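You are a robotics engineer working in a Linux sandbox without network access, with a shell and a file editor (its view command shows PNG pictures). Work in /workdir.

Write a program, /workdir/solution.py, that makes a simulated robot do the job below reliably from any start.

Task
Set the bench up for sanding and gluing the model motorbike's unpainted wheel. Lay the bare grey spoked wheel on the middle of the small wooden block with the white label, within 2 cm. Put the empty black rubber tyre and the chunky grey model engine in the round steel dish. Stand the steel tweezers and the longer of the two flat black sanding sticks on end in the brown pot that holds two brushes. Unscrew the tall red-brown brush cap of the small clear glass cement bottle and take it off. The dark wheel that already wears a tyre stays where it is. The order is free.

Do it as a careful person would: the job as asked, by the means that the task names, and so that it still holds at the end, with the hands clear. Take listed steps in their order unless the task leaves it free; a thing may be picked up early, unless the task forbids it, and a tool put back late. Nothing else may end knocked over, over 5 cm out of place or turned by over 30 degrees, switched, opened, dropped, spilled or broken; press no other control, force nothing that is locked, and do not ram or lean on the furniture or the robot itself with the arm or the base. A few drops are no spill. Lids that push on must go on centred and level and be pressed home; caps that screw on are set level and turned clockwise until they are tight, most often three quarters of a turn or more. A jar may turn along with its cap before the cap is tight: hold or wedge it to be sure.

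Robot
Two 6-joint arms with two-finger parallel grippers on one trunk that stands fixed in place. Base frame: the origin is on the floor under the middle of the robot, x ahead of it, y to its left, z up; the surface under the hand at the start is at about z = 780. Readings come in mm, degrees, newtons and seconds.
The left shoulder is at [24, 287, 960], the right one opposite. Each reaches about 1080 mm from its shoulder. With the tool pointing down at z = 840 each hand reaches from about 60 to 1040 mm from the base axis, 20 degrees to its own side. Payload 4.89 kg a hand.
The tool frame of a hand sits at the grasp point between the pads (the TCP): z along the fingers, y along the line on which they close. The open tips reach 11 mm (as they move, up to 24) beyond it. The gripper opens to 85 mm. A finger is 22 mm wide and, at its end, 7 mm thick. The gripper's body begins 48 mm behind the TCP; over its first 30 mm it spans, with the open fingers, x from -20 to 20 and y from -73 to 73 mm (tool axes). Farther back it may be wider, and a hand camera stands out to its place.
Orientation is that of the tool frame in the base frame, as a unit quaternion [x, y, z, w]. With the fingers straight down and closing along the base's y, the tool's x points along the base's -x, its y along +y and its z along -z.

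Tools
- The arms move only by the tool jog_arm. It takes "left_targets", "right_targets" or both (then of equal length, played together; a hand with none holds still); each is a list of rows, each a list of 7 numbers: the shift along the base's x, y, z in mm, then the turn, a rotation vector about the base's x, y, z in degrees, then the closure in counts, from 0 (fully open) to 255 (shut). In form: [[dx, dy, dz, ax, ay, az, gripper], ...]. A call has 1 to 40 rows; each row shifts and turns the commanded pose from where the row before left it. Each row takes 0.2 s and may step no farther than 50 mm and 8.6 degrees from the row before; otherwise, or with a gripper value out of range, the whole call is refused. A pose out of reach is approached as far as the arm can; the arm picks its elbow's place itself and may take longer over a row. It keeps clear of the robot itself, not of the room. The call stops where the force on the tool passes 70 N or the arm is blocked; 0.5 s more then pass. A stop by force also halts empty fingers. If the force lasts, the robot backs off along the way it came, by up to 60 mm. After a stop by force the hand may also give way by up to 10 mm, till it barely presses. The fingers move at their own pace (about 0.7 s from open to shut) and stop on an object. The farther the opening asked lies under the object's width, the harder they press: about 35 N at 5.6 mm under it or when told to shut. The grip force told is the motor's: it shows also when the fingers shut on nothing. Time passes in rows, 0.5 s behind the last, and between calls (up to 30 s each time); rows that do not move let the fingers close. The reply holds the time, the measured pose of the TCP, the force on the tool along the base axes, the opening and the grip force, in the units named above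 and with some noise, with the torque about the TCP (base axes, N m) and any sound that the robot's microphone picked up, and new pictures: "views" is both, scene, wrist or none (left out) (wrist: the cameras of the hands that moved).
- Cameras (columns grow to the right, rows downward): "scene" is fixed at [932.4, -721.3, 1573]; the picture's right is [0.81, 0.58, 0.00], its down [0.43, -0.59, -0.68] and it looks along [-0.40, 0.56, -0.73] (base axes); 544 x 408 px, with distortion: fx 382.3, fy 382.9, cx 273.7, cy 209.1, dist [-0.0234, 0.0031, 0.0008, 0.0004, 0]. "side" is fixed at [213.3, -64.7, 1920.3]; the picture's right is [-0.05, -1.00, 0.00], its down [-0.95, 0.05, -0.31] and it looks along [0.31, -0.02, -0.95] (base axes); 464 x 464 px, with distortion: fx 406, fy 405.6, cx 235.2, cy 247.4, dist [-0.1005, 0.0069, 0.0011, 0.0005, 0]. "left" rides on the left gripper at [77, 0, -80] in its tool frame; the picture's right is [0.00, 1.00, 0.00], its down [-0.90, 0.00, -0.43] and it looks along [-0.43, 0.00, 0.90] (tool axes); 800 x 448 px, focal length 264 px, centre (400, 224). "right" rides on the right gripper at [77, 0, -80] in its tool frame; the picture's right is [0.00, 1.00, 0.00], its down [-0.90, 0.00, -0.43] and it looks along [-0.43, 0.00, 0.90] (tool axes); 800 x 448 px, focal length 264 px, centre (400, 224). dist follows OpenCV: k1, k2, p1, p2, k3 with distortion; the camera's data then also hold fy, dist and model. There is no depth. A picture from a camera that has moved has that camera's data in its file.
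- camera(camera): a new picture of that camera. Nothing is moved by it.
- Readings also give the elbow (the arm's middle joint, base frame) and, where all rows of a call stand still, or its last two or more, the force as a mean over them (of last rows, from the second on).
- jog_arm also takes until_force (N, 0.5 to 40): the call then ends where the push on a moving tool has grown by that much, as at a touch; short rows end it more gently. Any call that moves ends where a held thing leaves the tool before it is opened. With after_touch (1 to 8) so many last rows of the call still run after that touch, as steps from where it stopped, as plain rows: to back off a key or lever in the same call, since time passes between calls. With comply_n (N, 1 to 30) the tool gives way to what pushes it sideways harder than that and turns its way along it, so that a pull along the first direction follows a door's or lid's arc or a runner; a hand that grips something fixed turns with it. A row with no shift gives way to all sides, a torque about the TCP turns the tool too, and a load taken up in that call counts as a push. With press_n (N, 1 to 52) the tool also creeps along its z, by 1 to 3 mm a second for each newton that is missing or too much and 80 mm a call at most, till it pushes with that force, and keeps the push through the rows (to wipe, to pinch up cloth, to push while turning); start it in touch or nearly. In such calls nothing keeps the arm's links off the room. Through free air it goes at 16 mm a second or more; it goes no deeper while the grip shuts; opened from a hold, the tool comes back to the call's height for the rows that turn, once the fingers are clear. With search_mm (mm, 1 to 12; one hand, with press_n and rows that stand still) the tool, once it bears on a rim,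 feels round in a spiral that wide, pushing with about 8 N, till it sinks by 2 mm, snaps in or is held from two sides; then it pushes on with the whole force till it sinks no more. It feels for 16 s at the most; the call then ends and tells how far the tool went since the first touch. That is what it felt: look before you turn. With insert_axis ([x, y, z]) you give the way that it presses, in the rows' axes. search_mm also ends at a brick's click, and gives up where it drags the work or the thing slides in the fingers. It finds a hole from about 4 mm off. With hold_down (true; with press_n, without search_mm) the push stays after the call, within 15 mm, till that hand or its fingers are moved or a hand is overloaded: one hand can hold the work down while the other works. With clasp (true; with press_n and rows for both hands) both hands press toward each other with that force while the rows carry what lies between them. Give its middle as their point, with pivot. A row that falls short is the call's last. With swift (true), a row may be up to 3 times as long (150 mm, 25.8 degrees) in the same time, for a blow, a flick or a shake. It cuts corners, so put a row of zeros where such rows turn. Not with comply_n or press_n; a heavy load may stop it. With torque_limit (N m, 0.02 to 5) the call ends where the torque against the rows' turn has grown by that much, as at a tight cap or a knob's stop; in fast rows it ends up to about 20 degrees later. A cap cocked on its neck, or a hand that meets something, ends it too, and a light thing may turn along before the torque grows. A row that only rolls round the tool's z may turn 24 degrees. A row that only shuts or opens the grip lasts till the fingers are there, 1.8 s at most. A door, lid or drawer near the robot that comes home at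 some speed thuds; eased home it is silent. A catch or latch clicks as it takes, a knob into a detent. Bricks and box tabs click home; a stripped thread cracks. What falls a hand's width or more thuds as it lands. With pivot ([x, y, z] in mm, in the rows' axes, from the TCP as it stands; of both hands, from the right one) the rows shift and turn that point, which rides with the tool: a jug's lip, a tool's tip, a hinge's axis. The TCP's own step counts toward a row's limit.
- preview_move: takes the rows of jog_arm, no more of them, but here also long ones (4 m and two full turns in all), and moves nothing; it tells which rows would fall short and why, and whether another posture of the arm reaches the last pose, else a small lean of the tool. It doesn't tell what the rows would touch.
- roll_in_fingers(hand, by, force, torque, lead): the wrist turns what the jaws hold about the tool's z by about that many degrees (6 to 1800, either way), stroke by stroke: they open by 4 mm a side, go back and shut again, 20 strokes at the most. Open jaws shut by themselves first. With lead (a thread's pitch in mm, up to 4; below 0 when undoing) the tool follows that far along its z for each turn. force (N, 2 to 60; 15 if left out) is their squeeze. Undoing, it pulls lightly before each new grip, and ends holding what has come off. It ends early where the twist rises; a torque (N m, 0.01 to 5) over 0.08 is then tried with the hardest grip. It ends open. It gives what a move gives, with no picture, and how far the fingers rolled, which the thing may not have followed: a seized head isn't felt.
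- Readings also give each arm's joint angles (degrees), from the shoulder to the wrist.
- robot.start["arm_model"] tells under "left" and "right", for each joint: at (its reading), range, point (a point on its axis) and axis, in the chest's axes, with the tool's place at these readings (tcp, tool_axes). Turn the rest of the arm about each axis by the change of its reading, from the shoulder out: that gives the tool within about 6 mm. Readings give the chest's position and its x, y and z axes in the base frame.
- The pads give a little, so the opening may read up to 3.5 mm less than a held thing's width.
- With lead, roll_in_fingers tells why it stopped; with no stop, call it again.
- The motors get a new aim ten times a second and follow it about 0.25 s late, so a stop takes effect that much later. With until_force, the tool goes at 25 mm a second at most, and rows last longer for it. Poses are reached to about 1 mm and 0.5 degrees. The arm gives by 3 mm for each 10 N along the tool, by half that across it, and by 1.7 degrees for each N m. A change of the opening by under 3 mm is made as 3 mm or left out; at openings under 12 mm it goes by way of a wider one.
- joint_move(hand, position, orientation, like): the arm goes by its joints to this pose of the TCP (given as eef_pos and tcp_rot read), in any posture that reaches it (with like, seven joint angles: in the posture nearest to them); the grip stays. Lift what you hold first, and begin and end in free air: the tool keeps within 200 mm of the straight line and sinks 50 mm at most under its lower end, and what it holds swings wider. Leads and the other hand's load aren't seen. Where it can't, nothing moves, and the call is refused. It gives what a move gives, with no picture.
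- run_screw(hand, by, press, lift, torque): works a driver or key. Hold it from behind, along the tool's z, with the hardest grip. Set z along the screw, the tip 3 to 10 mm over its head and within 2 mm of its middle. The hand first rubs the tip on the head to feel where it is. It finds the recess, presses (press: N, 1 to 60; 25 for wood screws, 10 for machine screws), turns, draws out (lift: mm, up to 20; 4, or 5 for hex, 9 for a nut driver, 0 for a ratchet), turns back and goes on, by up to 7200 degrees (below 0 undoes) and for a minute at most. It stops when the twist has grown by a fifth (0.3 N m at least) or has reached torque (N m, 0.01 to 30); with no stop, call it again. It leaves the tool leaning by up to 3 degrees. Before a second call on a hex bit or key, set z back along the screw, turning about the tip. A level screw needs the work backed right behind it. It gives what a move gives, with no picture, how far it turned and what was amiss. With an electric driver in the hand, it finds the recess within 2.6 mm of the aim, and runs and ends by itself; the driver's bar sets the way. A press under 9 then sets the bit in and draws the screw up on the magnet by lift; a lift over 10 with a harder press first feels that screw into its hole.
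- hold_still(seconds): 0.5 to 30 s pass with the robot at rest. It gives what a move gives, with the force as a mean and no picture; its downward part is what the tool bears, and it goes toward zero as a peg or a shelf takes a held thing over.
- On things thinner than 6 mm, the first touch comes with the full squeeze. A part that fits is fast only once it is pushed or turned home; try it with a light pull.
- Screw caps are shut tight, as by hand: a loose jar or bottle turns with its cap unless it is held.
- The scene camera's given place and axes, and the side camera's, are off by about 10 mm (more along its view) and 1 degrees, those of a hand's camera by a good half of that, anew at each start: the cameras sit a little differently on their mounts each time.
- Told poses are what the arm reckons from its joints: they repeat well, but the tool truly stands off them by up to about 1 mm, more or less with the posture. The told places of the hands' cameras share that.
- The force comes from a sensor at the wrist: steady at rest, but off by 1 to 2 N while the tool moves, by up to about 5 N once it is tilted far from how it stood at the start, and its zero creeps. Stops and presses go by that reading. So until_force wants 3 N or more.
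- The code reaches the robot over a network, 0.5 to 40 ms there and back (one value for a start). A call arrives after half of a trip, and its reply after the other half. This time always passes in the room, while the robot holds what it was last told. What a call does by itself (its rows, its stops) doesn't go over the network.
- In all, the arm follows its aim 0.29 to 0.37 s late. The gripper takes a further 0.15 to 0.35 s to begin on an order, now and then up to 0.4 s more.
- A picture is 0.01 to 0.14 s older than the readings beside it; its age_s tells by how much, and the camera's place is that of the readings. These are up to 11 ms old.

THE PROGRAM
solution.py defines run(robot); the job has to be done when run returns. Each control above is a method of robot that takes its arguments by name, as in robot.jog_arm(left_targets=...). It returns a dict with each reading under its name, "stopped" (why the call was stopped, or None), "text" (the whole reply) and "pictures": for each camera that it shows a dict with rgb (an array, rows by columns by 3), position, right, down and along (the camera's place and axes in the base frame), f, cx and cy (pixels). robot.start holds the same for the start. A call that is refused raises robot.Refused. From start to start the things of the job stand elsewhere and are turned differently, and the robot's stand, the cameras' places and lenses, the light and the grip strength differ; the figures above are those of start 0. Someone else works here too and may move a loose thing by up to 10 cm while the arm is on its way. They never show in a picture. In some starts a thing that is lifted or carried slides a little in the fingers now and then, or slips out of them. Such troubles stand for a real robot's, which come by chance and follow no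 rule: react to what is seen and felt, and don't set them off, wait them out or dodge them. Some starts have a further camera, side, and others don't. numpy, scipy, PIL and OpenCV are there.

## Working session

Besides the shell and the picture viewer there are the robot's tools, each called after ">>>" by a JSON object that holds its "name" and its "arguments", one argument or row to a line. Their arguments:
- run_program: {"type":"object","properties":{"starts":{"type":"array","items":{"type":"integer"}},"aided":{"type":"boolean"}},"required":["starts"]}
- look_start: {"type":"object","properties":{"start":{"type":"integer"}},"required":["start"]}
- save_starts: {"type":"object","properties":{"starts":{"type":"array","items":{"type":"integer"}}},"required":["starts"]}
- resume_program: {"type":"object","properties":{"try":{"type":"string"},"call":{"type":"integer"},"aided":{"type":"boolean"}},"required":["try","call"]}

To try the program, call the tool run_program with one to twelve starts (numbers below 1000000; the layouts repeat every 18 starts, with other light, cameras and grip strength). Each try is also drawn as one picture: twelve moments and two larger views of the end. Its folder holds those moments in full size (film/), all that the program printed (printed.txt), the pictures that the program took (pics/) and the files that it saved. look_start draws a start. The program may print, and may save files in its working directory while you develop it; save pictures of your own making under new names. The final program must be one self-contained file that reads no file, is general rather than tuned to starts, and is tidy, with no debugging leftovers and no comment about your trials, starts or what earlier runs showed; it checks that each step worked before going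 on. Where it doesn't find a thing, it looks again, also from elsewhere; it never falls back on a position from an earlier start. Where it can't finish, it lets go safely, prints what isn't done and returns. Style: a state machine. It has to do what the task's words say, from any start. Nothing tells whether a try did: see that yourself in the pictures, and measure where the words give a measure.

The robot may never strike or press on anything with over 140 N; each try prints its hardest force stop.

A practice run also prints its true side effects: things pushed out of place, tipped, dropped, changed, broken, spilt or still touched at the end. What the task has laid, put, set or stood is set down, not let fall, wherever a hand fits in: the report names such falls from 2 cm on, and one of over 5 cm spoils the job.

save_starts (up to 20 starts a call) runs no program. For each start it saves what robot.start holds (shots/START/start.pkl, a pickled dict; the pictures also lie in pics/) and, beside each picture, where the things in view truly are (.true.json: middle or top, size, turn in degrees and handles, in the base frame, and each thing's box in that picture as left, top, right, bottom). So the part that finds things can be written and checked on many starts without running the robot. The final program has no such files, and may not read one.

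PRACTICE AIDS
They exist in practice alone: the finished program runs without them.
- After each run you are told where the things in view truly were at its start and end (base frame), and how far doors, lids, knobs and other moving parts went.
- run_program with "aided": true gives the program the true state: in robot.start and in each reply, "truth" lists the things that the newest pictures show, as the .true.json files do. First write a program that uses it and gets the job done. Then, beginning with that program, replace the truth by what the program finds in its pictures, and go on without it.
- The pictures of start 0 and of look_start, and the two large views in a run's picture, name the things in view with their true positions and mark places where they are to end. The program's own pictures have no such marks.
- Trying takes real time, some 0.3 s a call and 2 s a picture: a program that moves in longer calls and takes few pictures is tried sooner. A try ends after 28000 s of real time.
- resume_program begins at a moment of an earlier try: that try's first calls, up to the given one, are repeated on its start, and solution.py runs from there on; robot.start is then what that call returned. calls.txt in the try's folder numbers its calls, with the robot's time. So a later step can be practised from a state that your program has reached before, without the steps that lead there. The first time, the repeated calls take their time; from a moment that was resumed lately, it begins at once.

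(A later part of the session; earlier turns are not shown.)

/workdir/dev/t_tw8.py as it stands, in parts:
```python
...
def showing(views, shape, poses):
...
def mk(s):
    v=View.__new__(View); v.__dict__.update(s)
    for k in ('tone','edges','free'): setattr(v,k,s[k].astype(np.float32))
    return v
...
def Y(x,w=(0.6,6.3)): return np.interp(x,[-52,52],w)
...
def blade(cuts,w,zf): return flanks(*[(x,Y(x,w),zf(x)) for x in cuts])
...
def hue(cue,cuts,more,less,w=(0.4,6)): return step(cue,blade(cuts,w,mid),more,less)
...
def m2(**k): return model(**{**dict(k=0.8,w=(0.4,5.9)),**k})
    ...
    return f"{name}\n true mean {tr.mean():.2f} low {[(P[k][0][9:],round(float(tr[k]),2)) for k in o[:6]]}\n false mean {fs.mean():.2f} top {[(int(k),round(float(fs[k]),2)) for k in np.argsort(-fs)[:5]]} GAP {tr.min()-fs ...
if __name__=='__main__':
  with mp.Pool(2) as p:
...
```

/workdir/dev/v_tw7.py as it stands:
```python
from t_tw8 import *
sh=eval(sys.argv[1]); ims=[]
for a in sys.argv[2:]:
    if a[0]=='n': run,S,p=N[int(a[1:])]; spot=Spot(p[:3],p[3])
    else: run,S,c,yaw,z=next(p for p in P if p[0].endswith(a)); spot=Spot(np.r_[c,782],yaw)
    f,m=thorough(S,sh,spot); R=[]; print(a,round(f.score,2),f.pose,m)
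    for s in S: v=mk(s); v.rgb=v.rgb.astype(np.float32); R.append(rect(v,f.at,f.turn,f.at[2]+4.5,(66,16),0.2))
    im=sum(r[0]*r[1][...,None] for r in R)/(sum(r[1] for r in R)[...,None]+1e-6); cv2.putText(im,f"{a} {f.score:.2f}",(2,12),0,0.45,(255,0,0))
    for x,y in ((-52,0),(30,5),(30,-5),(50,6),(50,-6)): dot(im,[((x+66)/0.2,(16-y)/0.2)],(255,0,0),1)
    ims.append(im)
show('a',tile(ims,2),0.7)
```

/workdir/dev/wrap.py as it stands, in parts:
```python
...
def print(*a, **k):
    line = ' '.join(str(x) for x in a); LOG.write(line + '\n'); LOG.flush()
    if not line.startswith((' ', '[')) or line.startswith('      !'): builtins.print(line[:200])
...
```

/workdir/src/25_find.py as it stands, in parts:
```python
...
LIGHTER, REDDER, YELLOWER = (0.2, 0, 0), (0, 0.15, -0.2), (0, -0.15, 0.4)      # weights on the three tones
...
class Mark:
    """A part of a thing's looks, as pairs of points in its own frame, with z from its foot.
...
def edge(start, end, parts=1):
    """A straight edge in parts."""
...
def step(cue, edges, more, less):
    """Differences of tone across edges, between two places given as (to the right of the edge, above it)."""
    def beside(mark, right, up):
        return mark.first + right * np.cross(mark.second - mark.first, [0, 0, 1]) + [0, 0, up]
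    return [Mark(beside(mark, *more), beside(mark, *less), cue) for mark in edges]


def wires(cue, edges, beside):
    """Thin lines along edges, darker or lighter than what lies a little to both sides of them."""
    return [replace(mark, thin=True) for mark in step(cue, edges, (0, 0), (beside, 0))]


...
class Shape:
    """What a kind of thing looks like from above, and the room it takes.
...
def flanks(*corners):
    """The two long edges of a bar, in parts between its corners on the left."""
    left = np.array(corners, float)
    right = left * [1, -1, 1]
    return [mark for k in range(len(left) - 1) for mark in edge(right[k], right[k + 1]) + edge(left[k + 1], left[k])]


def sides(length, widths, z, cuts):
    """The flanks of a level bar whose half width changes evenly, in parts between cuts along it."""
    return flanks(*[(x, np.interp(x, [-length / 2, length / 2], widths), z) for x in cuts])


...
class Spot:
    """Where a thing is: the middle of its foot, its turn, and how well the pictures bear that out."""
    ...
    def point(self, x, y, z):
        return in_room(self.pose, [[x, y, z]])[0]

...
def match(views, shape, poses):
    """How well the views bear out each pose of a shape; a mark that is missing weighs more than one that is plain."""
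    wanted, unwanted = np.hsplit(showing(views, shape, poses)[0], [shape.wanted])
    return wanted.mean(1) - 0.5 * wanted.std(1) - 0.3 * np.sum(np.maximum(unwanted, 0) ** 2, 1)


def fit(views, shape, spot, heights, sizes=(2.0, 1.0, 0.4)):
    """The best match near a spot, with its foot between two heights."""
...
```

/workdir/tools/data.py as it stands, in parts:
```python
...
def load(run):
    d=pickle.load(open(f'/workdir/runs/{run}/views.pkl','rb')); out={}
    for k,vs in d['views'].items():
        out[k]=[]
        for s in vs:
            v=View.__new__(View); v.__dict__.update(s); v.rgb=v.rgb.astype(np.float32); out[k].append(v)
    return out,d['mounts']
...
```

```bash
cd /workdir/dev; cat > t_tw9.py <<'E'
from t_tw8 import *
base=m2(keep=(0,1,2,3),steps=(-42,0,42))
CUES={'L':(0.2,0,0),'D':(-0.2,0,0),'d':(-0.05,0,0),'l':(0.05,0,0),'Y':YELLOWER,'B':tuple(-np.array(YELLOWER)),'R':REDDER,'G':tuple(-np.array(REDDER))}
lib={}
for seg in ((-50,-40),(-42,0),(0,42),(30,50),(-42,42)):
    for c,cue in CUES.items():
        for more,less in (((0,0),(14,-4)),((0,0),(5,-4)),((5,-4),(14,-4)),((8,-4),(25,-4))):
            lib[f'step {c} {seg} {more} {less}']=hue(cue,seg,more,less)
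        for d in (10,16):
            lib[f'lr {c} {seg} {d}']=step(cue,edge((seg[0],0,1),(seg[1],0,1))+edge((seg[1],0,1),(seg[0],0,1)),(d,0),(-d,0))
    for off in (3,6,10):
        for z in (0,8,14): lib[f'par {seg} {off} {z}']=flanks(*[(x,Y(x)+off,z) for x in seg])
for c,cue in CUES.items():
    lib[f'crotch {c}']=step(cue,edge((38,0,5),(50,0,5))+edge((50,0,5),(38,0,5)),(0,0),(5.5,0))
    lib[f'crotch2 {c}']=step(cue,edge((42,0,5),(52,0,5))+edge((52,0,5),(42,0,5)),(0,0),(14,-4))
    lib[f'past {c}']=step(cue,edge((58,0,3),(68,0,3))+edge((68,0,3),(58,0,3)),(0,0),(16,0))
    lib[f'joint {c}']=step(cue,edge((-68,0,3),(-60,0,3))+edge((-60,0,3),(-68,0,3)),(0,0),(10,0))
    lib[f'tipend {c}']=[Mark(m.first,m.first+[14,0,0],cue) for m in blade((42,50),(0.4,6),mid)]
lib['thin tips']=wires((0.4,0.8,0.8),blade((38,50),(0.4,6),mid),2.5)
lib['thin tips2']=wires((0.8,1.2,1.2),blade((42,51),(0.4,6),mid),2.0)
lib['thin tips3']=wires((0.4,0.8,0.8),blade((30,50),(0.4,6),mid),3.5)
lib['thin joint']=wires((0.4,0.8,0.8),edge((-50,0,4),(-35,0,4)),4)
lib['thin joint2']=wires((0.4,0.8,0.8),edge((-50,0,4),(-35,0,4)),9)
lib['thin all']=wires((0.2,0.4,0.4),edge((-45,0,3),(20,0,3)),15)
lib['past edge']=edge((55,0,3),(70,0,3))
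lib['past far']=sides(104,(0.6,6.8),5,(62,80))
lib['joint far']=edge((-80,0,3),(-60,0,3))
big=Shape('x',base.body,[m for v in lib.values() for m in v])
def work(item):
    S,spot=item; V=[mk(s) for s in S]; rng=np.random.default_rng(0); fits=[]
    for flip in (0,180):
        tries=np.array([[*spot.point(x,y,z),spot.turn+t+flip] for x,y,z,t in itertools.product((-4,0,4),np.arange(-4.5,5,1.5),(-3,0,3),np.arange(-4.5,5,1.5))]); tries[:,2]=np.clip(tries[:,2],778,786)
        for k in np.argsort(-match(V,base,tries))[:4]: fits.append(fit(V,base,Spot(tries[k,:3],tries[k,3]),(778,786),(1.0,0.4)))
    ps=[f.pose for f in fits]
    for f in fits: ps+=[[*f.point(*(rng.normal(size=3)*[2.5,0.6,1])),f.turn+rng.normal()*0.7] for _ in range(40)]
    ps=np.array(ps); ps[:,2]=np.clip(ps[:,2],778,786); ps=ps[np.argsort(-match(V,base,ps))[:120]]
    return ps,showing(V,base,ps)[0],np.vstack([showing(V,big,q)[0] for q in np.split(ps,6)])
if __name__=='__main__':
    items=[(V,Spot(np.r_[c,782],yaw)) for run,V,c,yaw,z in P]+[(V,Spot(p[:3],p[3])) for run,V,p in N]
    print(len(lib),len(big.first))
    with mp.Pool(2) as p: R=p.map(work,items,1)
    pickle.dump((R,{k:len(v) for k,v in lib.items()},base.wanted,[p[0][9:] for p in P]),open('/tmp/tw_lib.pkl','wb'))
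E
time timeout 570 python3 t_tw9.py
cat > t_tw10.py <<'E'
import pickle,numpy as np,sys
R,lib,W,names=pickle.load(open('/tmp/tw_lib.pkl','rb')); n=len(names)
B=np.array([r[1] for r in R]); L=np.array([r[2] for r in R]); idx={}; k=0
for name,c in lib.items(): idx[name]=slice(k,k+c); k+=c
def score(wa,bl):
    w=np.concatenate([B[...,:W]]+[L[...,idx[a]] for a in wa],-1); u=np.concatenate([B[...,W:]]+[s*L[...,idx[a]] for a,s in bl],-1)
    return (w.mean(-1)-0.5*w.std(-1)-0.3*(np.maximum(u,0)**2).sum(-1)).max(1)
def merit(s): t=np.sort(s[:n]); f=np.sort(s[n:])[::-1]; return (t[:3].mean()+t[:10].mean())/2-(f[:3].mean()+f[:15].mean())/2
wa,bl=[],[]
for it in range(5):
    s=score(wa,bl); print('now',wa,bl,round(merit(s),3),np.sort(s[:n])[:5].round(2),np.sort(s[n:])[::-1][:6].round(2),np.argsort(-s[n:])[:6])
    opts=[(merit(score(wa+[a],bl)),'w',a) for a in lib]+[(merit(score(wa,bl+[(a,1)])),'b',a) for a in lib]+[(merit(score(wa,bl+[(a,-1)])),'n',a) for a in lib if a.startswith('thin')]
    opts.sort(reverse=True)
    for o in opts[:9]: print('   ',round(o[0],3),o[1:])
    _,kind,a=opts[0]
    if kind=='w': wa.append(a)
    else: bl.append((a,1 if kind=='b' else -1))
E
timeout 300 python3 t_tw10.py
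```

```text
334 8260
now [] [] 0.09 [0.55 0.59 0.65 0.66 0.67] [0.58 0.54 0.53 0.53 0.52 0.52] [ 9  0  3  4  1 12]
    0.132 ('w', 'thin tips2')
    0.124 ('n', 'thin tips')
    0.122 ('b', 'lr Y (30, 50) 10')
    0.122 ('b', 'lr B (30, 50) 10')
    0.121 ('b', 'lr Y (-42, 42) 16')
    0.121 ('b', 'lr B (-42, 42) 16')
    0.118 ('n', 'thin tips2')
    0.116 ('b', 'lr Y (0, 42) 16')
    0.116 ('b', 'lr B (0, 42) 16')
now ['thin tips2'] [] 0.132 [0.43 0.51 0.56 0.6  0.62] [0.44 0.43 0.42 0.42 0.41 0.41] [23 27  7 30  2 34]
    0.148 ('b', 'par (-50, -40) 10 0')
    0.147 ('b', 'step l (-50, -40) (8, -4) (25, -4)')
    0.147 ('b', 'step L (-50, -40) (5, -4) (14, -4)')
    0.145 ('w', 'step D (30, 50) (5, -4) (14, -4)')
    0.144 ('b', 'par (30, 50) 6 14')
    0.144 ('b', 'step L (-50, -40) (8, -4) (25, -4)')
    0.144 ('b', 'step l (-50, -40) (5, -4) (14, -4)')
    0.143 ('b', 'par (30, 50) 3 8')
    0.143 ('b', 'step Y (-42, 0) (0, 0) (5, -4)')
now ['thin tips2'] [('par (-50, -40) 10 0', 1)] 0.148 [0.4  0.51 0.56 0.6  0.6 ] [0.4  0.4  0.39 0.39 0.39 0.38] [36  2 27 34 52 40]
    0.183 ('b', 'step L (-50, -40) (8, -4) (25, -4)')
    0.175 ('b', 'step l (-50, -40) (8, -4) (25, -4)')
    0.172 ('b', 'step L (-50, -40) (5, -4) (14, -4)')
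    0.163 ('w', 'step D (30, 50) (5, -4) (14, -4)')
    0.163 ('b', 'step L (-42, 0) (8, -4) (25, -4)')
    0.162 ('b', 'step l (-42, 0) (8, -4) (25, -4)')
    0.161 ('b', 'step l (-50, -40) (5, -4) (14, -4)')
    0.161 ('w', 'step D (-50, -40) (5, -4) (14, -4)')
    0.161 ('b', 'crotch l')
now ['thin tips2'] [('par (-50, -40) 10 0', 1), ('step L (-50, -40) (8, -4) (25, -4)', 1)] 0.183 [0.4  0.51 0.55 0.59 0.6 ] [0.4  0.36 0.35 0.35 0.34 0.33] [ 2  7  1 23 51  5]
    0.219 ('b', 'lr L (-42, 0) 16')
    0.219 ('b', 'lr D (-42, 0) 16')
    0.219 ('b', 'lr B (-42, 0) 16')
    0.219 ('b', 'lr Y (-42, 0) 16')
    0.217 ('b', 'step Y (-50, -40) (0, 0) (14, -4)')
    0.217 ('b', 'lr Y (-42, 42) 16')
    0.217 ('b', 'lr B (-42, 42) 16')
    0.214 ('b', 'step Y (-42, 0) (0, 0) (14, -4)')
    0.211 ('b', 'step Y (0, 42) (0, 0) (14, -4)')
now ['thin tips2'] [('par (-50, -40) 10 0', 1), ('step L (-50, -40) (8, -4) (25, -4)', 1), ('lr L (-42, 0) 16', 1)] 0.219 [0.39 0.51 0.51 0.54 0.59] [0.35 0.32 0.29 0.29 0.28 0.28] [ 7 15  1 35  9  5]
    0.245 ('b', 'lr Y (-42, 0) 10')
    0.245 ('b', 'lr B (-42, 0) 10')
    0.244 ('b', 'lr Y (-42, 42) 10')
    0.244 ('b', 'lr B (-42, 42) 10')
    0.241 ('w', 'thin tips2')
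    0.238 ('b', 'lr Y (-42, 42) 16')
    0.238 ('b', 'lr B (-42, 42) 16')
    0.238 ('b', 'lr B (-42, 0) 16')
    0.238 ('b', 'lr Y (-42, 0) 16')
real	2m51.934s
user	5m2.312s
sys	0m12.621s
```

```bash
cd /workdir/dev; cat > t_tw11.py <<'E'
exec(open('t_tw10.py').read().split("wa,bl=[],[]")[0])
lib={k:v for k,v in lib.items() if not k.startswith('thin')}
wa,bl=[],[('lr Y (-42, 42) 16',1)]
for it in range(5):
    s=score(wa,bl); print('now',wa,bl,round(merit(s),3),[(names[k],round(float(s[k]),2)) for k in np.argsort(s[:n])[:5]],np.sort(s[n:])[::-1][:6].round(2),np.argsort(-s[n:])[:6])
    opts=[(merit(score(wa+[a],bl)),'w',a) for a in lib]+[(merit(score(wa,bl+[(a,1)])),'b',a) for a in lib]
    opts.sort(reverse=True)
    for o in opts[:9]: print('   ',round(o[0],3),o[1:])
    _,kind,a=opts[0]
    if kind=='w': wa.append(a)
    else: bl.append((a,1))
E
timeout 300 python3 t_tw11.py; timeout 200 python3 v_tw7.py "m2(keep=(0,1,2,3),steps=(-42,0,42))" n9 n12 n23 n27 n30 n33 n34 n36 n52 n40 n15 n35 >/dev/null
```

```text
now [] [('lr Y (-42, 42) 16', 1)] 0.121 [('113', 0.54), ('131', 0.59), ('127', 0.64), ('152', 0.66), ('124', 0.66)] [0.58 0.52 0.51 0.47 0.45 0.45] [ 9  1 33  0  7  3]
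    0.153 ('b', 'step B (0, 42) (0, 0) (14, -4)')
    0.151 ('b', 'step B (-42, 42) (0, 0) (14, -4)')
    0.148 ('b', 'lr Y (30, 50) 10')
    0.148 ('b', 'lr B (30, 50) 10')
    0.147 ('b', 'step B (-42, 0) (0, 0) (14, -4)')
    0.147 ('b', 'step B (30, 50) (5, -4) (14, -4)')
    0.144 ('b', 'crotch2 L')
    0.142 ('b', 'crotch L')
    0.142 ('b', 'par (-50, -40) 3 8')
now [] [('lr Y (-42, 42) 16', 1), ('step B (0, 42) (0, 0) (14, -4)', 1)] 0.153 [('113', 0.54), ('131', 0.58), ('127', 0.62), ('124', 0.62), ('152', 0.65)] [0.5  0.47 0.45 0.45 0.45 0.45] [ 9  0  7  3 12  5]
    0.168 ('b', 'step Y (-42, 0) (0, 0) (14, -4)')
    0.166 ('b', 'lr R (0, 42) 10')
    0.166 ('b', 'lr G (0, 42) 10')
    0.166 ('b', 'step d (30, 50) (0, 0) (5, -4)')
    0.166 ('w', 'step D (0, 42) (5, -4) (14, -4)')
    0.166 ('b', 'step L (0, 42) (8, -4) (25, -4)')
    0.166 ('b', 'step Y (-42, 42) (0, 0) (14, -4)')
    0.166 ('b', 'lr R (-42, 42) 10')
    0.166 ('b', 'lr G (-42, 42) 10')
now [] [('lr Y (-42, 42) 16', 1), ('step B (0, 42) (0, 0) (14, -4)', 1), ('step Y (-42, 0) (0, 0) (14, -4)', 1)] 0.168 [('113', 0.54), ('131', 0.58), ('127', 0.62), ('124', 0.62), ('152', 0.65)] [0.5  0.44 0.43 0.43 0.43 0.43] [ 9 27  0  2 30  7]
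    0.181 ('b', 'crotch2 L')
    0.181 ('b', 'step d (30, 50) (0, 0) (5, -4)')
    0.18 ('b', 'step B (30, 50) (5, -4) (14, -4)')
    0.179 ('b', 'past edge')
    0.177 ('w', 'step D (0, 42) (5, -4) (14, -4)')
    0.175 ('b', 'par (30, 50) 6 14')
    0.173 ('b', 'step L (0, 42) (8, -4) (25, -4)')
    0.172 ('b', 'step l (-42, 0) (8, -4) (25, -4)')
    0.172 ('b', 'step l (-50, -40) (5, -4) (14, -4)')
now [] [('lr Y (-42, 42) 16', 1), ('step B (0, 42) (0, 0) (14, -4)', 1), ('step Y (-42, 0) (0, 0) (14, -4)', 1), ('crotch2 L', 1)] 0.181 [('113', 0.54), ('131', 0.58), ('127', 0.62), ('124', 0.62), ('152', 0.65)] [0.44 0.43 0.43 0.43 0.43 0.42] [27  0  2 30  7 24]
    0.203 ('b', 'step d (30, 50) (0, 0) (5, -4)')
    0.188 ('b', 'crotch2 R')
    0.187 ('b', 'step l (-42, 0) (8, -4) (25, -4)')
    0.187 ('b', 'lr R (-42, 42) 10')
    0.187 ('b', 'lr G (-42, 42) 10')
    0.187 ('b', 'step Y (30, 50) (0, 0) (14, -4)')
    0.187 ('b', 'lr R (-42, 0) 10')
    0.187 ('b', 'lr G (-42, 0) 10')
    0.187 ('b', 'step L (0, 42) (8, -4) (25, -4)')
now [] [('lr Y (-42, 42) 16', 1), ('step B (0, 42) (0, 0) (14, -4)', 1), ('step Y (-42, 0) (0, 0) (14, -4)', 1), ('crotch2 L', 1), ('step d (30, 50) (0, 0) (5, -4)', 1)] 0.203 [('113', 0.51), ('131', 0.53), ('124', 0.58), ('127', 0.58), ('152', 0.59)] [0.37 0.37 0.37 0.36 0.36 0.36] [ 9  2 55 38 37 45]
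    0.209 ('b', 'step L (-42, 42) (8, -4) (25, -4)')
    0.209 ('w', 'step D (-42, 42) (0, 0) (14, -4)')
    0.208 ('w', 'step D (-42, 0) (0, 0) (14, -4)')
    0.208 ('b', 'step l (-42, 0) (8, -4) (25, -4)')
    0.207 ('b', 'step L (-50, -40) (5, -4) (14, -4)')
    0.207 ('b', 'step L (-50, -40) (8, -4) (25, -4)')
    0.207 ('b', 'past far')
    0.207 ('b', 'crotch l')
    0.206 ('b', 'step l (-42, 42) (8, -4) (25, -4)')
```

View /workdir/view/a.png

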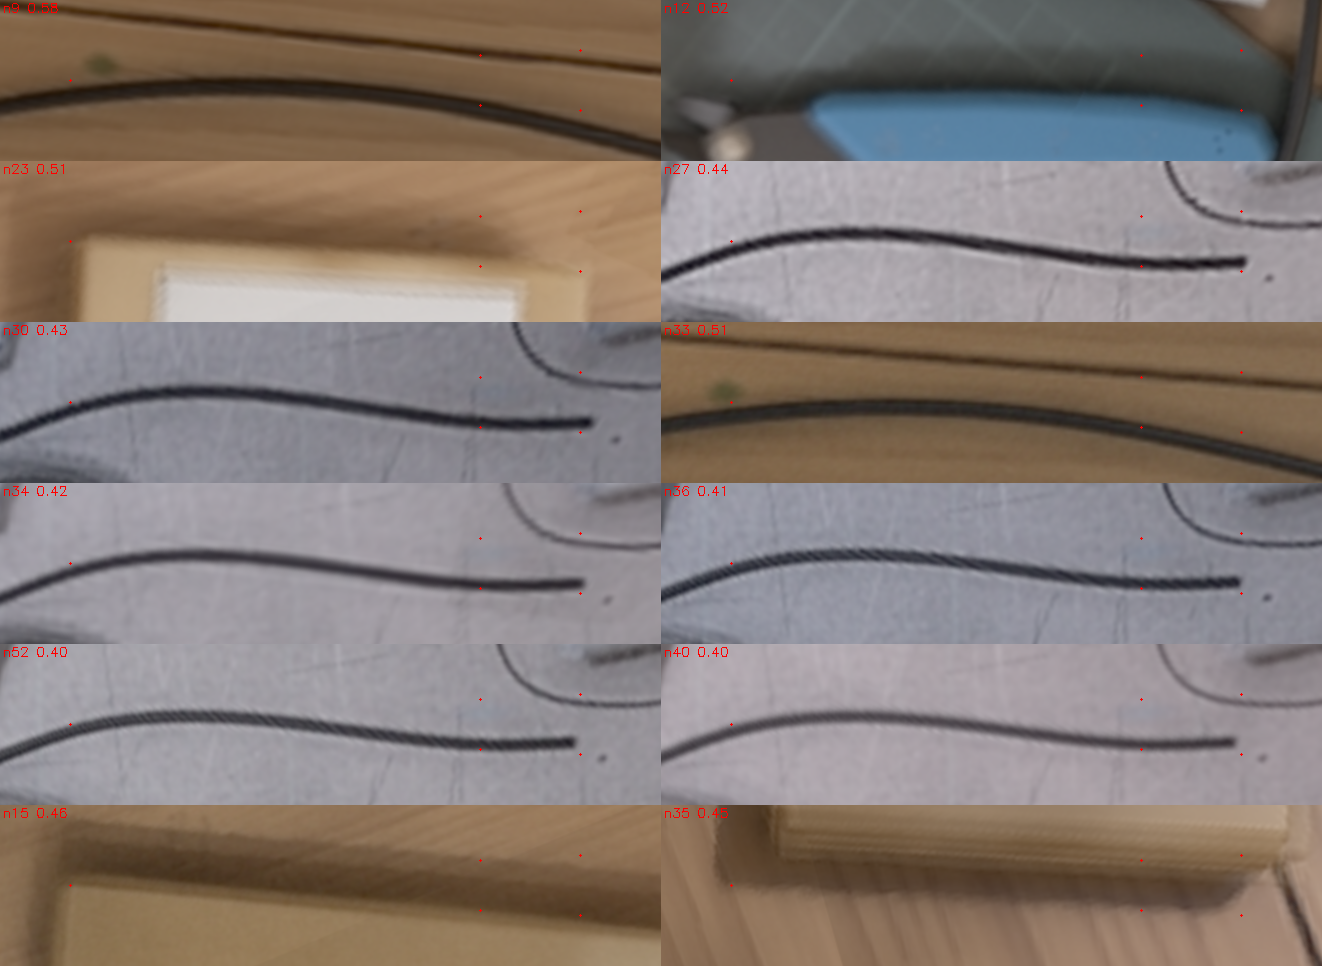

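```bash
cd /workdir/dev; cat > t_tw12.py <<'E'
exec(open('t_tw10.py').read().split("wa,bl=[],[]")[0])
LY=('lr Y (-42, 42) 16',1); LY2=('lr Y (-42, 42) 10',1); SY=('step Y (-42, 42) (0, 0) (14, -4)',1); SD=('step d (30, 50) (0, 0) (5, -4)',1); SD2=('step d (-42, 42) (0, 0) (14, -4)',1); CL=('crotch2 L',1); CD=('crotch2 D',1)
TN=('thin tips',-1); PE=('past edge',1); J=('joint D',1); SL=('step L (-42, 42) (8, -4) (25, -4)',1); SL2=('step l (-42, 0) (8, -4) (25, -4)',1); PF=('past far',1); JF=('joint far',1); PD=('past D',1)
for wa,bl in [([],[LY,SY]),([],[LY2,SY]),([],[LY,SY,SD]),([],[LY2,SY,SD]),([],[LY,SY,SD2]),([],[LY,SY,CL]),([],[LY,SY,CL,SD]),([],[LY,SY,TN]),([],[LY,SY,TN,SD]),([],[LY,SY,PE,SD]),([],[LY,SY,J]),([],[LY,SY,SD,SL2]),([],[LY,SY,SD,PF]),([],[LY,SY,SD,PF,JF]),([],[LY,SY,SD,PD]),
   (['thin tips2'],[LY,SY]),(['thin tips2'],[LY,SY,SD]),(['thin tips2'],[LY,SY,SD,SL2])]:
    s=score(wa,bl); print(wa,[b[0] for b in bl],'\n     ',round(merit(s),3),[(names[k],round(float(s[k]),2)) for k in np.argsort(s[:n])[:4]],s[:n].mean().round(2),np.sort(s[n:])[::-1][:6].round(2),np.argsort(-s[n:])[:6],s[n:].mean().round(2))
E
timeout 300 python3 t_tw12.py
```

```text
[] ['lr Y (-42, 42) 16', 'step Y (-42, 42) (0, 0) (14, -4)'] 
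      0.127 [('113', 0.54), ('131', 0.59), ('127', 0.64), ('152', 0.66)] 0.72 [0.58 0.52 0.51 0.45 0.44 0.44] [ 9  1 33 27  0  7] 0.39
[] ['lr Y (-42, 42) 10', 'step Y (-42, 42) (0, 0) (14, -4)'] 
      0.12 [('113', 0.52), ('131', 0.57), ('127', 0.64), ('152', 0.65)] 0.71 [0.58 0.51 0.51 0.45 0.44 0.43] [ 9 33  1 27  0  4] 0.39
[] ['lr Y (-42, 42) 16', 'step Y (-42, 42) (0, 0) (14, -4)', 'step d (30, 50) (0, 0) (5, -4)'] 
      0.142 [('113', 0.51), ('131', 0.53), ('152', 0.59), ('127', 0.6)] 0.66 [0.56 0.45 0.43 0.37 0.37 0.36] [ 9 33  1 55 38 41] 0.32
[] ['lr Y (-42, 42) 10', 'step Y (-42, 42) (0, 0) (14, -4)', 'step d (30, 50) (0, 0) (5, -4)'] 
      0.129 [('113', 0.5), ('131', 0.51), ('152', 0.59), ('127', 0.6)] 0.65 [0.55 0.45 0.43 0.38 0.37 0.36] [ 9 33  1  4 55 38] 0.33
[] ['lr Y (-42, 42) 16', 'step Y (-42, 42) (0, 0) (14, -4)', 'step d (-42, 42) (0, 0) (14, -4)'] 
      0.023 [('121', 0.37), ('124', 0.42), ('127', 0.42), ('128', 0.42)] 0.48 [0.42 0.4  0.39 0.39 0.38 0.37] [ 9 27 30 33 34 42] 0.3
[] ['lr Y (-42, 42) 16', 'step Y (-42, 42) (0, 0) (14, -4)', 'crotch2 L'] 
      0.155 [('113', 0.54), ('131', 0.59), ('127', 0.64), ('152', 0.66)] 0.72 [0.52 0.51 0.45 0.44 0.44 0.43] [ 1  9 27  0  7 30] 0.38
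[] ['lr Y (-42, 42) 16', 'step Y (-42, 42) (0, 0) (14, -4)', 'crotch2 L', 'step d (30, 50) (0, 0) (5, -4)'] 
      0.179 [('113', 0.51), ('131', 0.53), ('152', 0.59), ('127', 0.6)] 0.66 [0.46 0.43 0.37 0.37 0.36 0.36] [ 9  1 55 38 41 37] 0.32
[] ['lr Y (-42, 42) 16', 'step Y (-42, 42) (0, 0) (14, -4)', 'thin tips'] 
      0.147 [('113', 0.52), ('131', 0.59), ('134', 0.63), ('127', 0.64)] 0.72 [0.53 0.49 0.47 0.45 0.43 0.43] [ 9  1 33 27 30  7] 0.36
[] ['lr Y (-42, 42) 16', 'step Y (-42, 42) (0, 0) (14, -4)', 'thin tips', 'step d (30, 50) (0, 0) (5, -4)'] 
      0.17 [('113', 0.49), ('131', 0.52), ('134', 0.57), ('152', 0.59)] 0.65 [0.49 0.4  0.37 0.36 0.35 0.35] [ 9 33  1 38 55 37] 0.29
[] ['lr Y (-42, 42) 16', 'step Y (-42, 42) (0, 0) (14, -4)', 'past edge', 'step d (30, 50) (0, 0) (5, -4)'] 
      0.162 [('113', 0.51), ('131', 0.53), ('152', 0.59), ('127', 0.6)] 0.66 [0.45 0.45 0.42 0.37 0.37 0.36] [33  9  1 55 38 37] 0.32
[] ['lr Y (-42, 42) 16', 'step Y (-42, 42) (0, 0) (14, -4)', 'joint D'] 
      0.125 [('113', 0.53), ('136', 0.57), ('131', 0.59), ('118', 0.59)] 0.7 [0.52 0.49 0.46 0.45 0.43 0.43] [ 9  1 33 27 30 11] 0.38
[] ['lr Y (-42, 42) 16', 'step Y (-42, 42) (0, 0) (14, -4)', 'step d (30, 50) (0, 0) (5, -4)', 'step l (-42, 0) (8, -4) (25, -4)'] 
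      0.145 [('113', 0.51), ('131', 0.53), ('127', 0.59), ('152', 0.59)] 0.66 [0.56 0.45 0.43 0.36 0.36 0.36] [ 9 33  1 41  7  5] 0.3
[] ['lr Y (-42, 42) 16', 'step Y (-42, 42) (0, 0) (14, -4)', 'step d (30, 50) (0, 0) (5, -4)', 'past far'] 
      0.149 [('113', 0.51), ('131', 0.53), ('152', 0.59), ('124', 0.59)] 0.66 [0.54 0.44 0.43 0.37 0.36 0.36] [ 9 33  1 38  4 35] 0.31
[] ['lr Y (-42, 42) 16', 'step Y (-42, 42) (0, 0) (14, -4)', 'step d (30, 50) (0, 0) (5, -4)', 'past far', 'joint far'] 
      0.155 [('113', 0.51), ('131', 0.53), ('152', 0.59), ('124', 0.59)] 0.66 [0.52 0.44 0.43 0.37 0.36 0.36] [ 9 33  1 38  4 35] 0.31
[] ['lr Y (-42, 42) 16', 'step Y (-42, 42) (0, 0) (14, -4)', 'step d (30, 50) (0, 0) (5, -4)', 'past D'] 
      0.038 [('113', 0.23), ('131', 0.25), ('152', 0.59), ('127', 0.6)] 0.63 [0.54 0.45 0.37 0.37 0.36 0.36] [ 9 33 55 38 45  5] 0.26
['thin tips2'] ['lr Y (-42, 42) 16', 'step Y (-42, 42) (0, 0) (14, -4)'] 
      0.14 [('113', 0.42), ('131', 0.51), ('134', 0.56), ('123', 0.6)] 0.69 [0.43 0.42 0.41 0.4  0.4  0.4 ] [27 30 34 36 50  9] 0.29
['thin tips2'] ['lr Y (-42, 42) 16', 'step Y (-42, 42) (0, 0) (14, -4)', 'step d (30, 50) (0, 0) (5, -4)'] 
      0.138 [('113', 0.39), ('131', 0.39), ('129', 0.49), ('134', 0.49)] 0.59 [0.36 0.35 0.35 0.32 0.31 0.3 ] [ 9 38 37 53 54 33] 0.2
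['thin tips2'] ['lr Y (-42, 42) 16', 'step Y (-42, 42) (0, 0) (14, -4)', 'step d (30, 50) (0, 0) (5, -4)', 'step l (-42, 0) (8, -4) (25, -4)'] 
      0.143 [('113', 0.39), ('131', 0.39), ('129', 0.49), ('134', 0.49)] 0.59 [0.36 0.35 0.34 0.32 0.3  0.29] [ 9 38 37 53 33 54] 0.18
```

```bash
cd /workdir; cat dev/t_false.py; cat tools/replay.py | head -60; cat tools/logs.py; cat dev/mk_tw.py; cat dev/t_find.py; ls shots | head -80 | tr '\n' ' '; ls runs | tr '\n' ' '; df -h /workdir /tmp
```

```text
import sys,glob; sys.path.insert(0,'/workdir/tools')
from replay import *
for name in sys.argv[1:]:
  print(name)
  for f in sorted(glob.glob('/workdir/runs/0[2-9]*/log.txt')):
    run=f.split('/')[-2]
    if int(run[:3])<23: continue
    T=truthof(run); c,_=true_at(T,SH[name]); b=np.array(T['glass cement bottle']['centre'][:2]); blk=np.array(T['wooden display base']['centre'][:2]); tr=[]; fa={}; n=0; sv=''
    for l in open(f):
        if re.match(rf'\[.*\] (carry:{name}|hold_bottle)',l): break
        if l.startswith(f'      {name}: ') and not sv:
            es=[(np.array(p.split(),float),float(s)) for p,s in re.findall(r'\[([^\]]*)\](\d\.\d\d)',l)]
            sv=f"{max([s for p,s in es if np.linalg.norm(p-c)<16],default=0):.2f}/{max([s for p,s in es if np.linalg.norm(p-c)>16],default=0):.2f}"
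        if l.startswith(f'      look {name}'):
            n+=1
            for p,s in re.findall(r'\[([^\]]*)\](\d\.\d\d)c',l):
                p=np.array(p.split(),float); s=float(s)
                if np.linalg.norm(p-c)<16: tr.append(s)
                else: key='blk' if np.linalg.norm(p-blk)<100 else tuple(((p-b)/20).round().astype(int)*20); fa[key]=max(fa.get(key,0),s)
    if n: print(' ',run[4:],int(run.split('start')[1])%18,'survey',sv,'looks',n,'true',max(tr,default=0),'false',[(k if k=='blk' else tuple(map(int,k)),v) for k,v in sorted(fa.items(),key=lambda kv:-kv[1])[:3]])
"""Rebuilds rig and bench as they were at a call of a logged run."""
import sys,re; sys.path.insert(0,'/workdir/tools')
from logs import *
np.set_printoptions(suppress=True,linewidth=220,precision=1)
SH={s.name:s for s in SHAPES}; CARGO={c.shape.name:c for c in (Wheel(),Engine(),Tyre(),Tweezers(),Stick())}
class Fake:
    def __init__(s,k): s.start=start(k)
def measured(run):
    """heights after every scan, cached"""
    f=f'/workdir/runs/{run}/scans.pkl'
    if not os.path.exists(f):
        L=views(run,lambda d:abs(d['pose'][4])<60 and d['tag'].startswith(('survey:','start')),False); out=[]
        groups=[[d for d in L if d['tag']=='survey:']]
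        for d in L:
            if d['tag'].startswith('survey'): continue
            g=groups[-1]
            if len(g)<4 and d['tag']==g[0]['tag'] and abs(d['pose'][3]-g[0]['pose'][3])<.1: g.append(d)
            else: groups.append([d])
        for g in groups:
            if len(g)<3: continue
            V=[d['v'] for d in g]
            for v in V: v.mask_robot(13); v.tone=tones(v.rgb)
            eye=np.mean([v.eye for v in V],0); p=g[0]['pose']; c=eye+heading(p[3])*(eye[2]-790)*np.tan(np.radians(p[4]+13))
            B=Bench(None); B.heights[:]=np.nan; B.measure(Scan(V,SURVEY_GRID if len(g)>4 else Grid.around(c,161.5,1.5))); out.append((g[-1]['call'],B.heights.astype(np.float32)))
            for v in V: del v.tone
        pickle.dump(out,open(f,'wb'))
    return pickle.load(open(f,'rb'))
def replay(run,call):
    rig=Rig(Fake(int(run.split('start')[1])%18)); B=Bench(rig); rig.left.pose=rig.left.rest; rig.right.pose=rig.right.rest
    scans=list(measured(run)); now=0; name=None; off=None
    for l in open(f'/workdir/runs/{run}/log.txt').read().split('\n'):
        m=re.match(r'\[(\d+) .*\] (\w+):(.*)',l)
        if m:
            now=int(m[1]); name=m[3]
            while scans and scans[0][0]<=min(now,call): h=scans.pop(0)[1]; B.heights=np.where(np.isnan(h),B.heights,h)
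            if now>call: break
            if m[2]=='carry' and SH[name] in B.spots: B.remove(SH[name])
            if m[2]=='check_place': B.placed[CARGO[name]]=bearing(off)
        m=re.match(r'\s+lamp \[(.*?)\]',l)
        if m: rig.lamp=np.array(m[1].split(),float)
        m=re.match(r'\s+([a-z ]+): \[(.*?)\]',l)
        if m and m[1] in SH and SH[m[1]] not in B.spots and now==0: B.spots[SH[m[1]]]=Spot(np.r_[np.array(m[2].split(),float),782],0.)
        m=re.match(r'\s+located (.*?) \[(.*?)\] (-?\d+) s',l)
        if m: B.spots[SH[m[1]]]=Spot(np.array(m[2].split(),float),float(m[3]),1,SH[m[1]])
        m=re.match(r'\s+seat .* off \[(.*?)\]',l)
        if m: off=np.array(m[1].split(),float)
    B.shape_relief(); return rig,B
def why(rig,arm,pose,opening,other=None):
    slack,c,r=arm.posture(pose,opening); c=c[0]
    outside=np.maximum(FIXTURES[:,0]-c[:,None],c[:,None]-FIXTURES[:,1]); room=np.linalg.norm(np.maximum(outside,0),axis=-1)-r[:,None]
    own=np.linalg.norm(c[:-16,None]-c[None,-13:],axis=-1)-r[:-16,None]-r[-13:]; own[:13]-=16
    fl=rig.relief.gap(c,r); g=rig.gaps(arm,pose,opening,rig.other(arm).rest if other is None else other)[:,0]
    return f"gaps {g} slack {slack[0]:.0f} room {room.min(0)+5} own {own.min():.0f} armfloor {fl[-16:].min()-8:.0f}"
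import sys; sys.path.insert(0,'/workdir/tools')
from data import *
def views(run,pred=lambda d:True,full=True):
    L=[d for d in pickle.load(open(f'/workdir/runs/{run}/log.pkl','rb')) if pred(d)]
    for d in L:
        v=View.__new__(View); v.__dict__.update(d['view']); v.rgb=d.pop('rgb').astype(np.float32); d['v']=v
        if full: v.mask_robot(13); v.tone=tones(v.rgb); v.edges=edge_field(v.tone)
    return L
def tile(ims,cols):
    h=max(i.shape[0] for i in ims); w=max(i.shape[1] for i in ims); rows=-(-len(ims)//cols); o=np.zeros((rows*h,cols*w,3),np.float32)
    for k,i in enumerate(ims): o[k//cols*h:k//cols*h+i.shape[0],k%cols*w:k%cols*w+i.shape[1]]=i if i.ndim==3 else i[...,None]
    return o
def dot(im,u,c=(255,0,0),r=2):
    for p in np.reshape(u,(-1,2)): cv2.circle(im,(int(round(p[0])),int(round(p[1]))),r,c,-1)
"""Collects the close looks of the tweezers search (before any take) and the surveys from logged runs."""
import sys,glob; sys.path.insert(0,'/workdir/tools')
from replay import *
out={}
for f in sorted(glob.glob('/workdir/runs/0[2-9]*/log.txt')):
    run=f.split('/')[-2]
    if int(run[:3])<24 or not os.path.exists(f.replace('log.txt','log.pkl')): continue
    txt=open(f).read(); m=re.search(r'\[(\d+) [^\]]*\] carry:tweezers',txt); end=int(m[1]) if m else 1e9
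    L=views(run,lambda d:d['tag']=='start:tweezers' and d['call']<end,False); groups=[]
    for d in L:
        g=groups[-1] if groups else []
        if g and len(g)<4 and abs(d['pose'][3]-g[0]['pose'][3])<.1 and d['call']-g[-1]['call']<4: g.append(d)
        else: groups.append([d])
    T=truthof(run); c,yaw=true_at(T,TWEEZERS); G=[]
    for g in groups:
        if len(g)<4: continue
        eye=np.mean([d['v'].eye for d in g],0); p=g[0]['pose']; centre=eye+heading(p[3])*(eye[2]-790)*np.tan(np.radians(p[4]+13))
        if eye[2]>1030 and np.linalg.norm(centre[:2]-T['brush pot']['centre'][:2])<90: continue
        if any(np.linalg.norm(centre[:2]-h[0][:2])<30 and abs(p[3]-h[2])<5 for h in G): continue
        for d in g: d['v'].rgb=d['v'].rgb.astype(np.uint8)
        G.append((centre,[vars(d['v']) for d in g],p[3]))
    out[run]=G; print(run,T['steel tweezers']['centre'],T['steel tweezers']['size'],yaw,[(g[0][:2]-c).round() for g in G],flush=True)
pickle.dump(out,open('/tmp/tw.pkl','wb'))
import sys,os; os.environ['OMP_NUM_THREADS']=os.environ['OPENBLAS_NUM_THREADS']='1'; sys.path.insert(0,'tools')
from data import *
import multiprocessing as mp
cv2.setNumThreads(1)
mode=sys.argv[1]; only=[a for a in sys.argv[2:] if a!='-v']
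shapes=[sh for sh in SHAPES if not only or any(o in sh.name for o in only)]
def one(run):
    V,M=loadc(run,['survey'] if mode=='survey' else [NAMES[s.name] for s in shapes]); T=truthof(run); t0=time.time(); out={}
    if mode=='survey': sc=Scan(V['survey'],Grid(130,-600,480,600,2.0))
    for sh in shapes:
        c,yaw=true_at(T,sh); n=NAMES[sh.name]
        if mode=='close':
            if n not in V: continue
            sc=Scan(V[n],Grid.around(c,143.5,1.5))
        foot=780 if sh in (BLOCK,DISH,POT) else 782
        C=sc.search(sh,foot,100); F=sc.find(sh,foot,4,4); rank=([np.linalg.norm(f.at[:2]-c)<14 for f in C]+[True]).index(True); G=fit(sc.views,sh,Spot(np.array([*c,783]),yaw),(778,786))
        ok=[np.linalg.norm(f.at[:2]-c)<14 for f in F]
        tr=max([f for f,o in zip(F,ok) if o],key=lambda f:f.score,default=None); fa=max([f for f,o in zip(F,ok) if not o],key=lambda f:f.score,default=Spot(np.zeros(3),0))
        b=np.array(T['glass cement bottle']['centre'][:2]); d=lambda f:(f.at[:2]-c)@np.array([heading(yaw)[:2],heading(yaw+90)[:2]]).T
        out[sh.name]=([tr.score,fa.score,np.linalg.norm(tr.at[:2]-c),tr.at[2],rank] if tr else [np.nan,fa.score]+[np.nan]*3,
          f"{run[9:]:>2} "+(f"rank {rank} {tr.score:.2f} d {d(tr).round(1)} z {tr.at[2]:.1f} a {wrap(tr.turn-yaw) if sh.turnable else 0:.1f}" if tr else f'MISSED {rank}')+f" G {G.score:.2f} {d(G).round(1)}"+f" | {fa.score:.2f} {(fa.at[:2]-b).round()}",
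          showing(sc.views,sh,tr.pose)[0][0] if tr else None)
    return out,time.time()-t0
with mp.Pool(2) as p: res=p.map(one,RUNS,1)
print('time',np.mean([r[1] for r in res]).round(1))
for sh in shapes:
    rs=[r[0][sh.name] for r in res if sh.name in r[0]]; v=np.array([r[0] for r in rs])
    print(f"{sh.name:14} true {np.nanmin(v[:,0]):.2f}..{np.nanmax(v[:,0]):.2f} false {v[:,1].max():.2f} gap {np.nanmin(v[:,0]-v[:,1]):.2f} err {np.nanmean(v[:,2]):.1f}/{np.nanmax(v[:,2]):.1f} z {np.nanmean(v[:,3]):.1f} rank {np.nanmax(v[:,4])} missed {np.isnan(v[:,0]).sum()}")
    if '-v' in sys.argv:
        print('\n'.join(r[1] for r in rs)); m=np.array([r[2] for r in rs if r[2] is not None]); np.set_printoptions(linewidth=200); print(' mean',m.mean(0).round(2)); print(' min ',m.min(0).round(2))
0 1 10 11 12 13 14 15 16 17 2 3 4 5 6 7 8 9 002_start0 003_start3 004_start1 004_start13 004_start3 005_start0 006_start0 007_start3 008_start3 009_start1 009_start3 010_start3 011_start0 011_start16 011_start2 011_start4 011_start5 011_start7 012_start0 013_start0 014_start0 015_start0 016_start1 016_start6 017_start100 017_start101 017_start102 017_start103 017_start104 017_start105 017_start106 017_start107 018_start103 018_start106 018_start107 019_start101 019_start103 019_start106 019_start107 020_start101 020_start103 020_start106 021_start101 021_start103 021_start106 022_start101 022_start103 022_start106 023_start103 023_start108 023_start109 024_start110 024_start111 024_start112 025_start113 025_start114 025_start115 026_start116 026_start117 026_start118 027_start118 027_start119 027_start120 028_start121 028_start122 028_start123 029_start124 029_start125 029_start126 030_start127 030_start128 030_start129 031_start130 031_start131 031_start132 032_start133 032_start134 032_start135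 033_start136 033_start151 033_start152 Filesystem      Size  Used Avail Use% Mounted on
/dev/vda        252G   13G   69G  16% /
/dev/vda        252G   13G   69G  16% /
```

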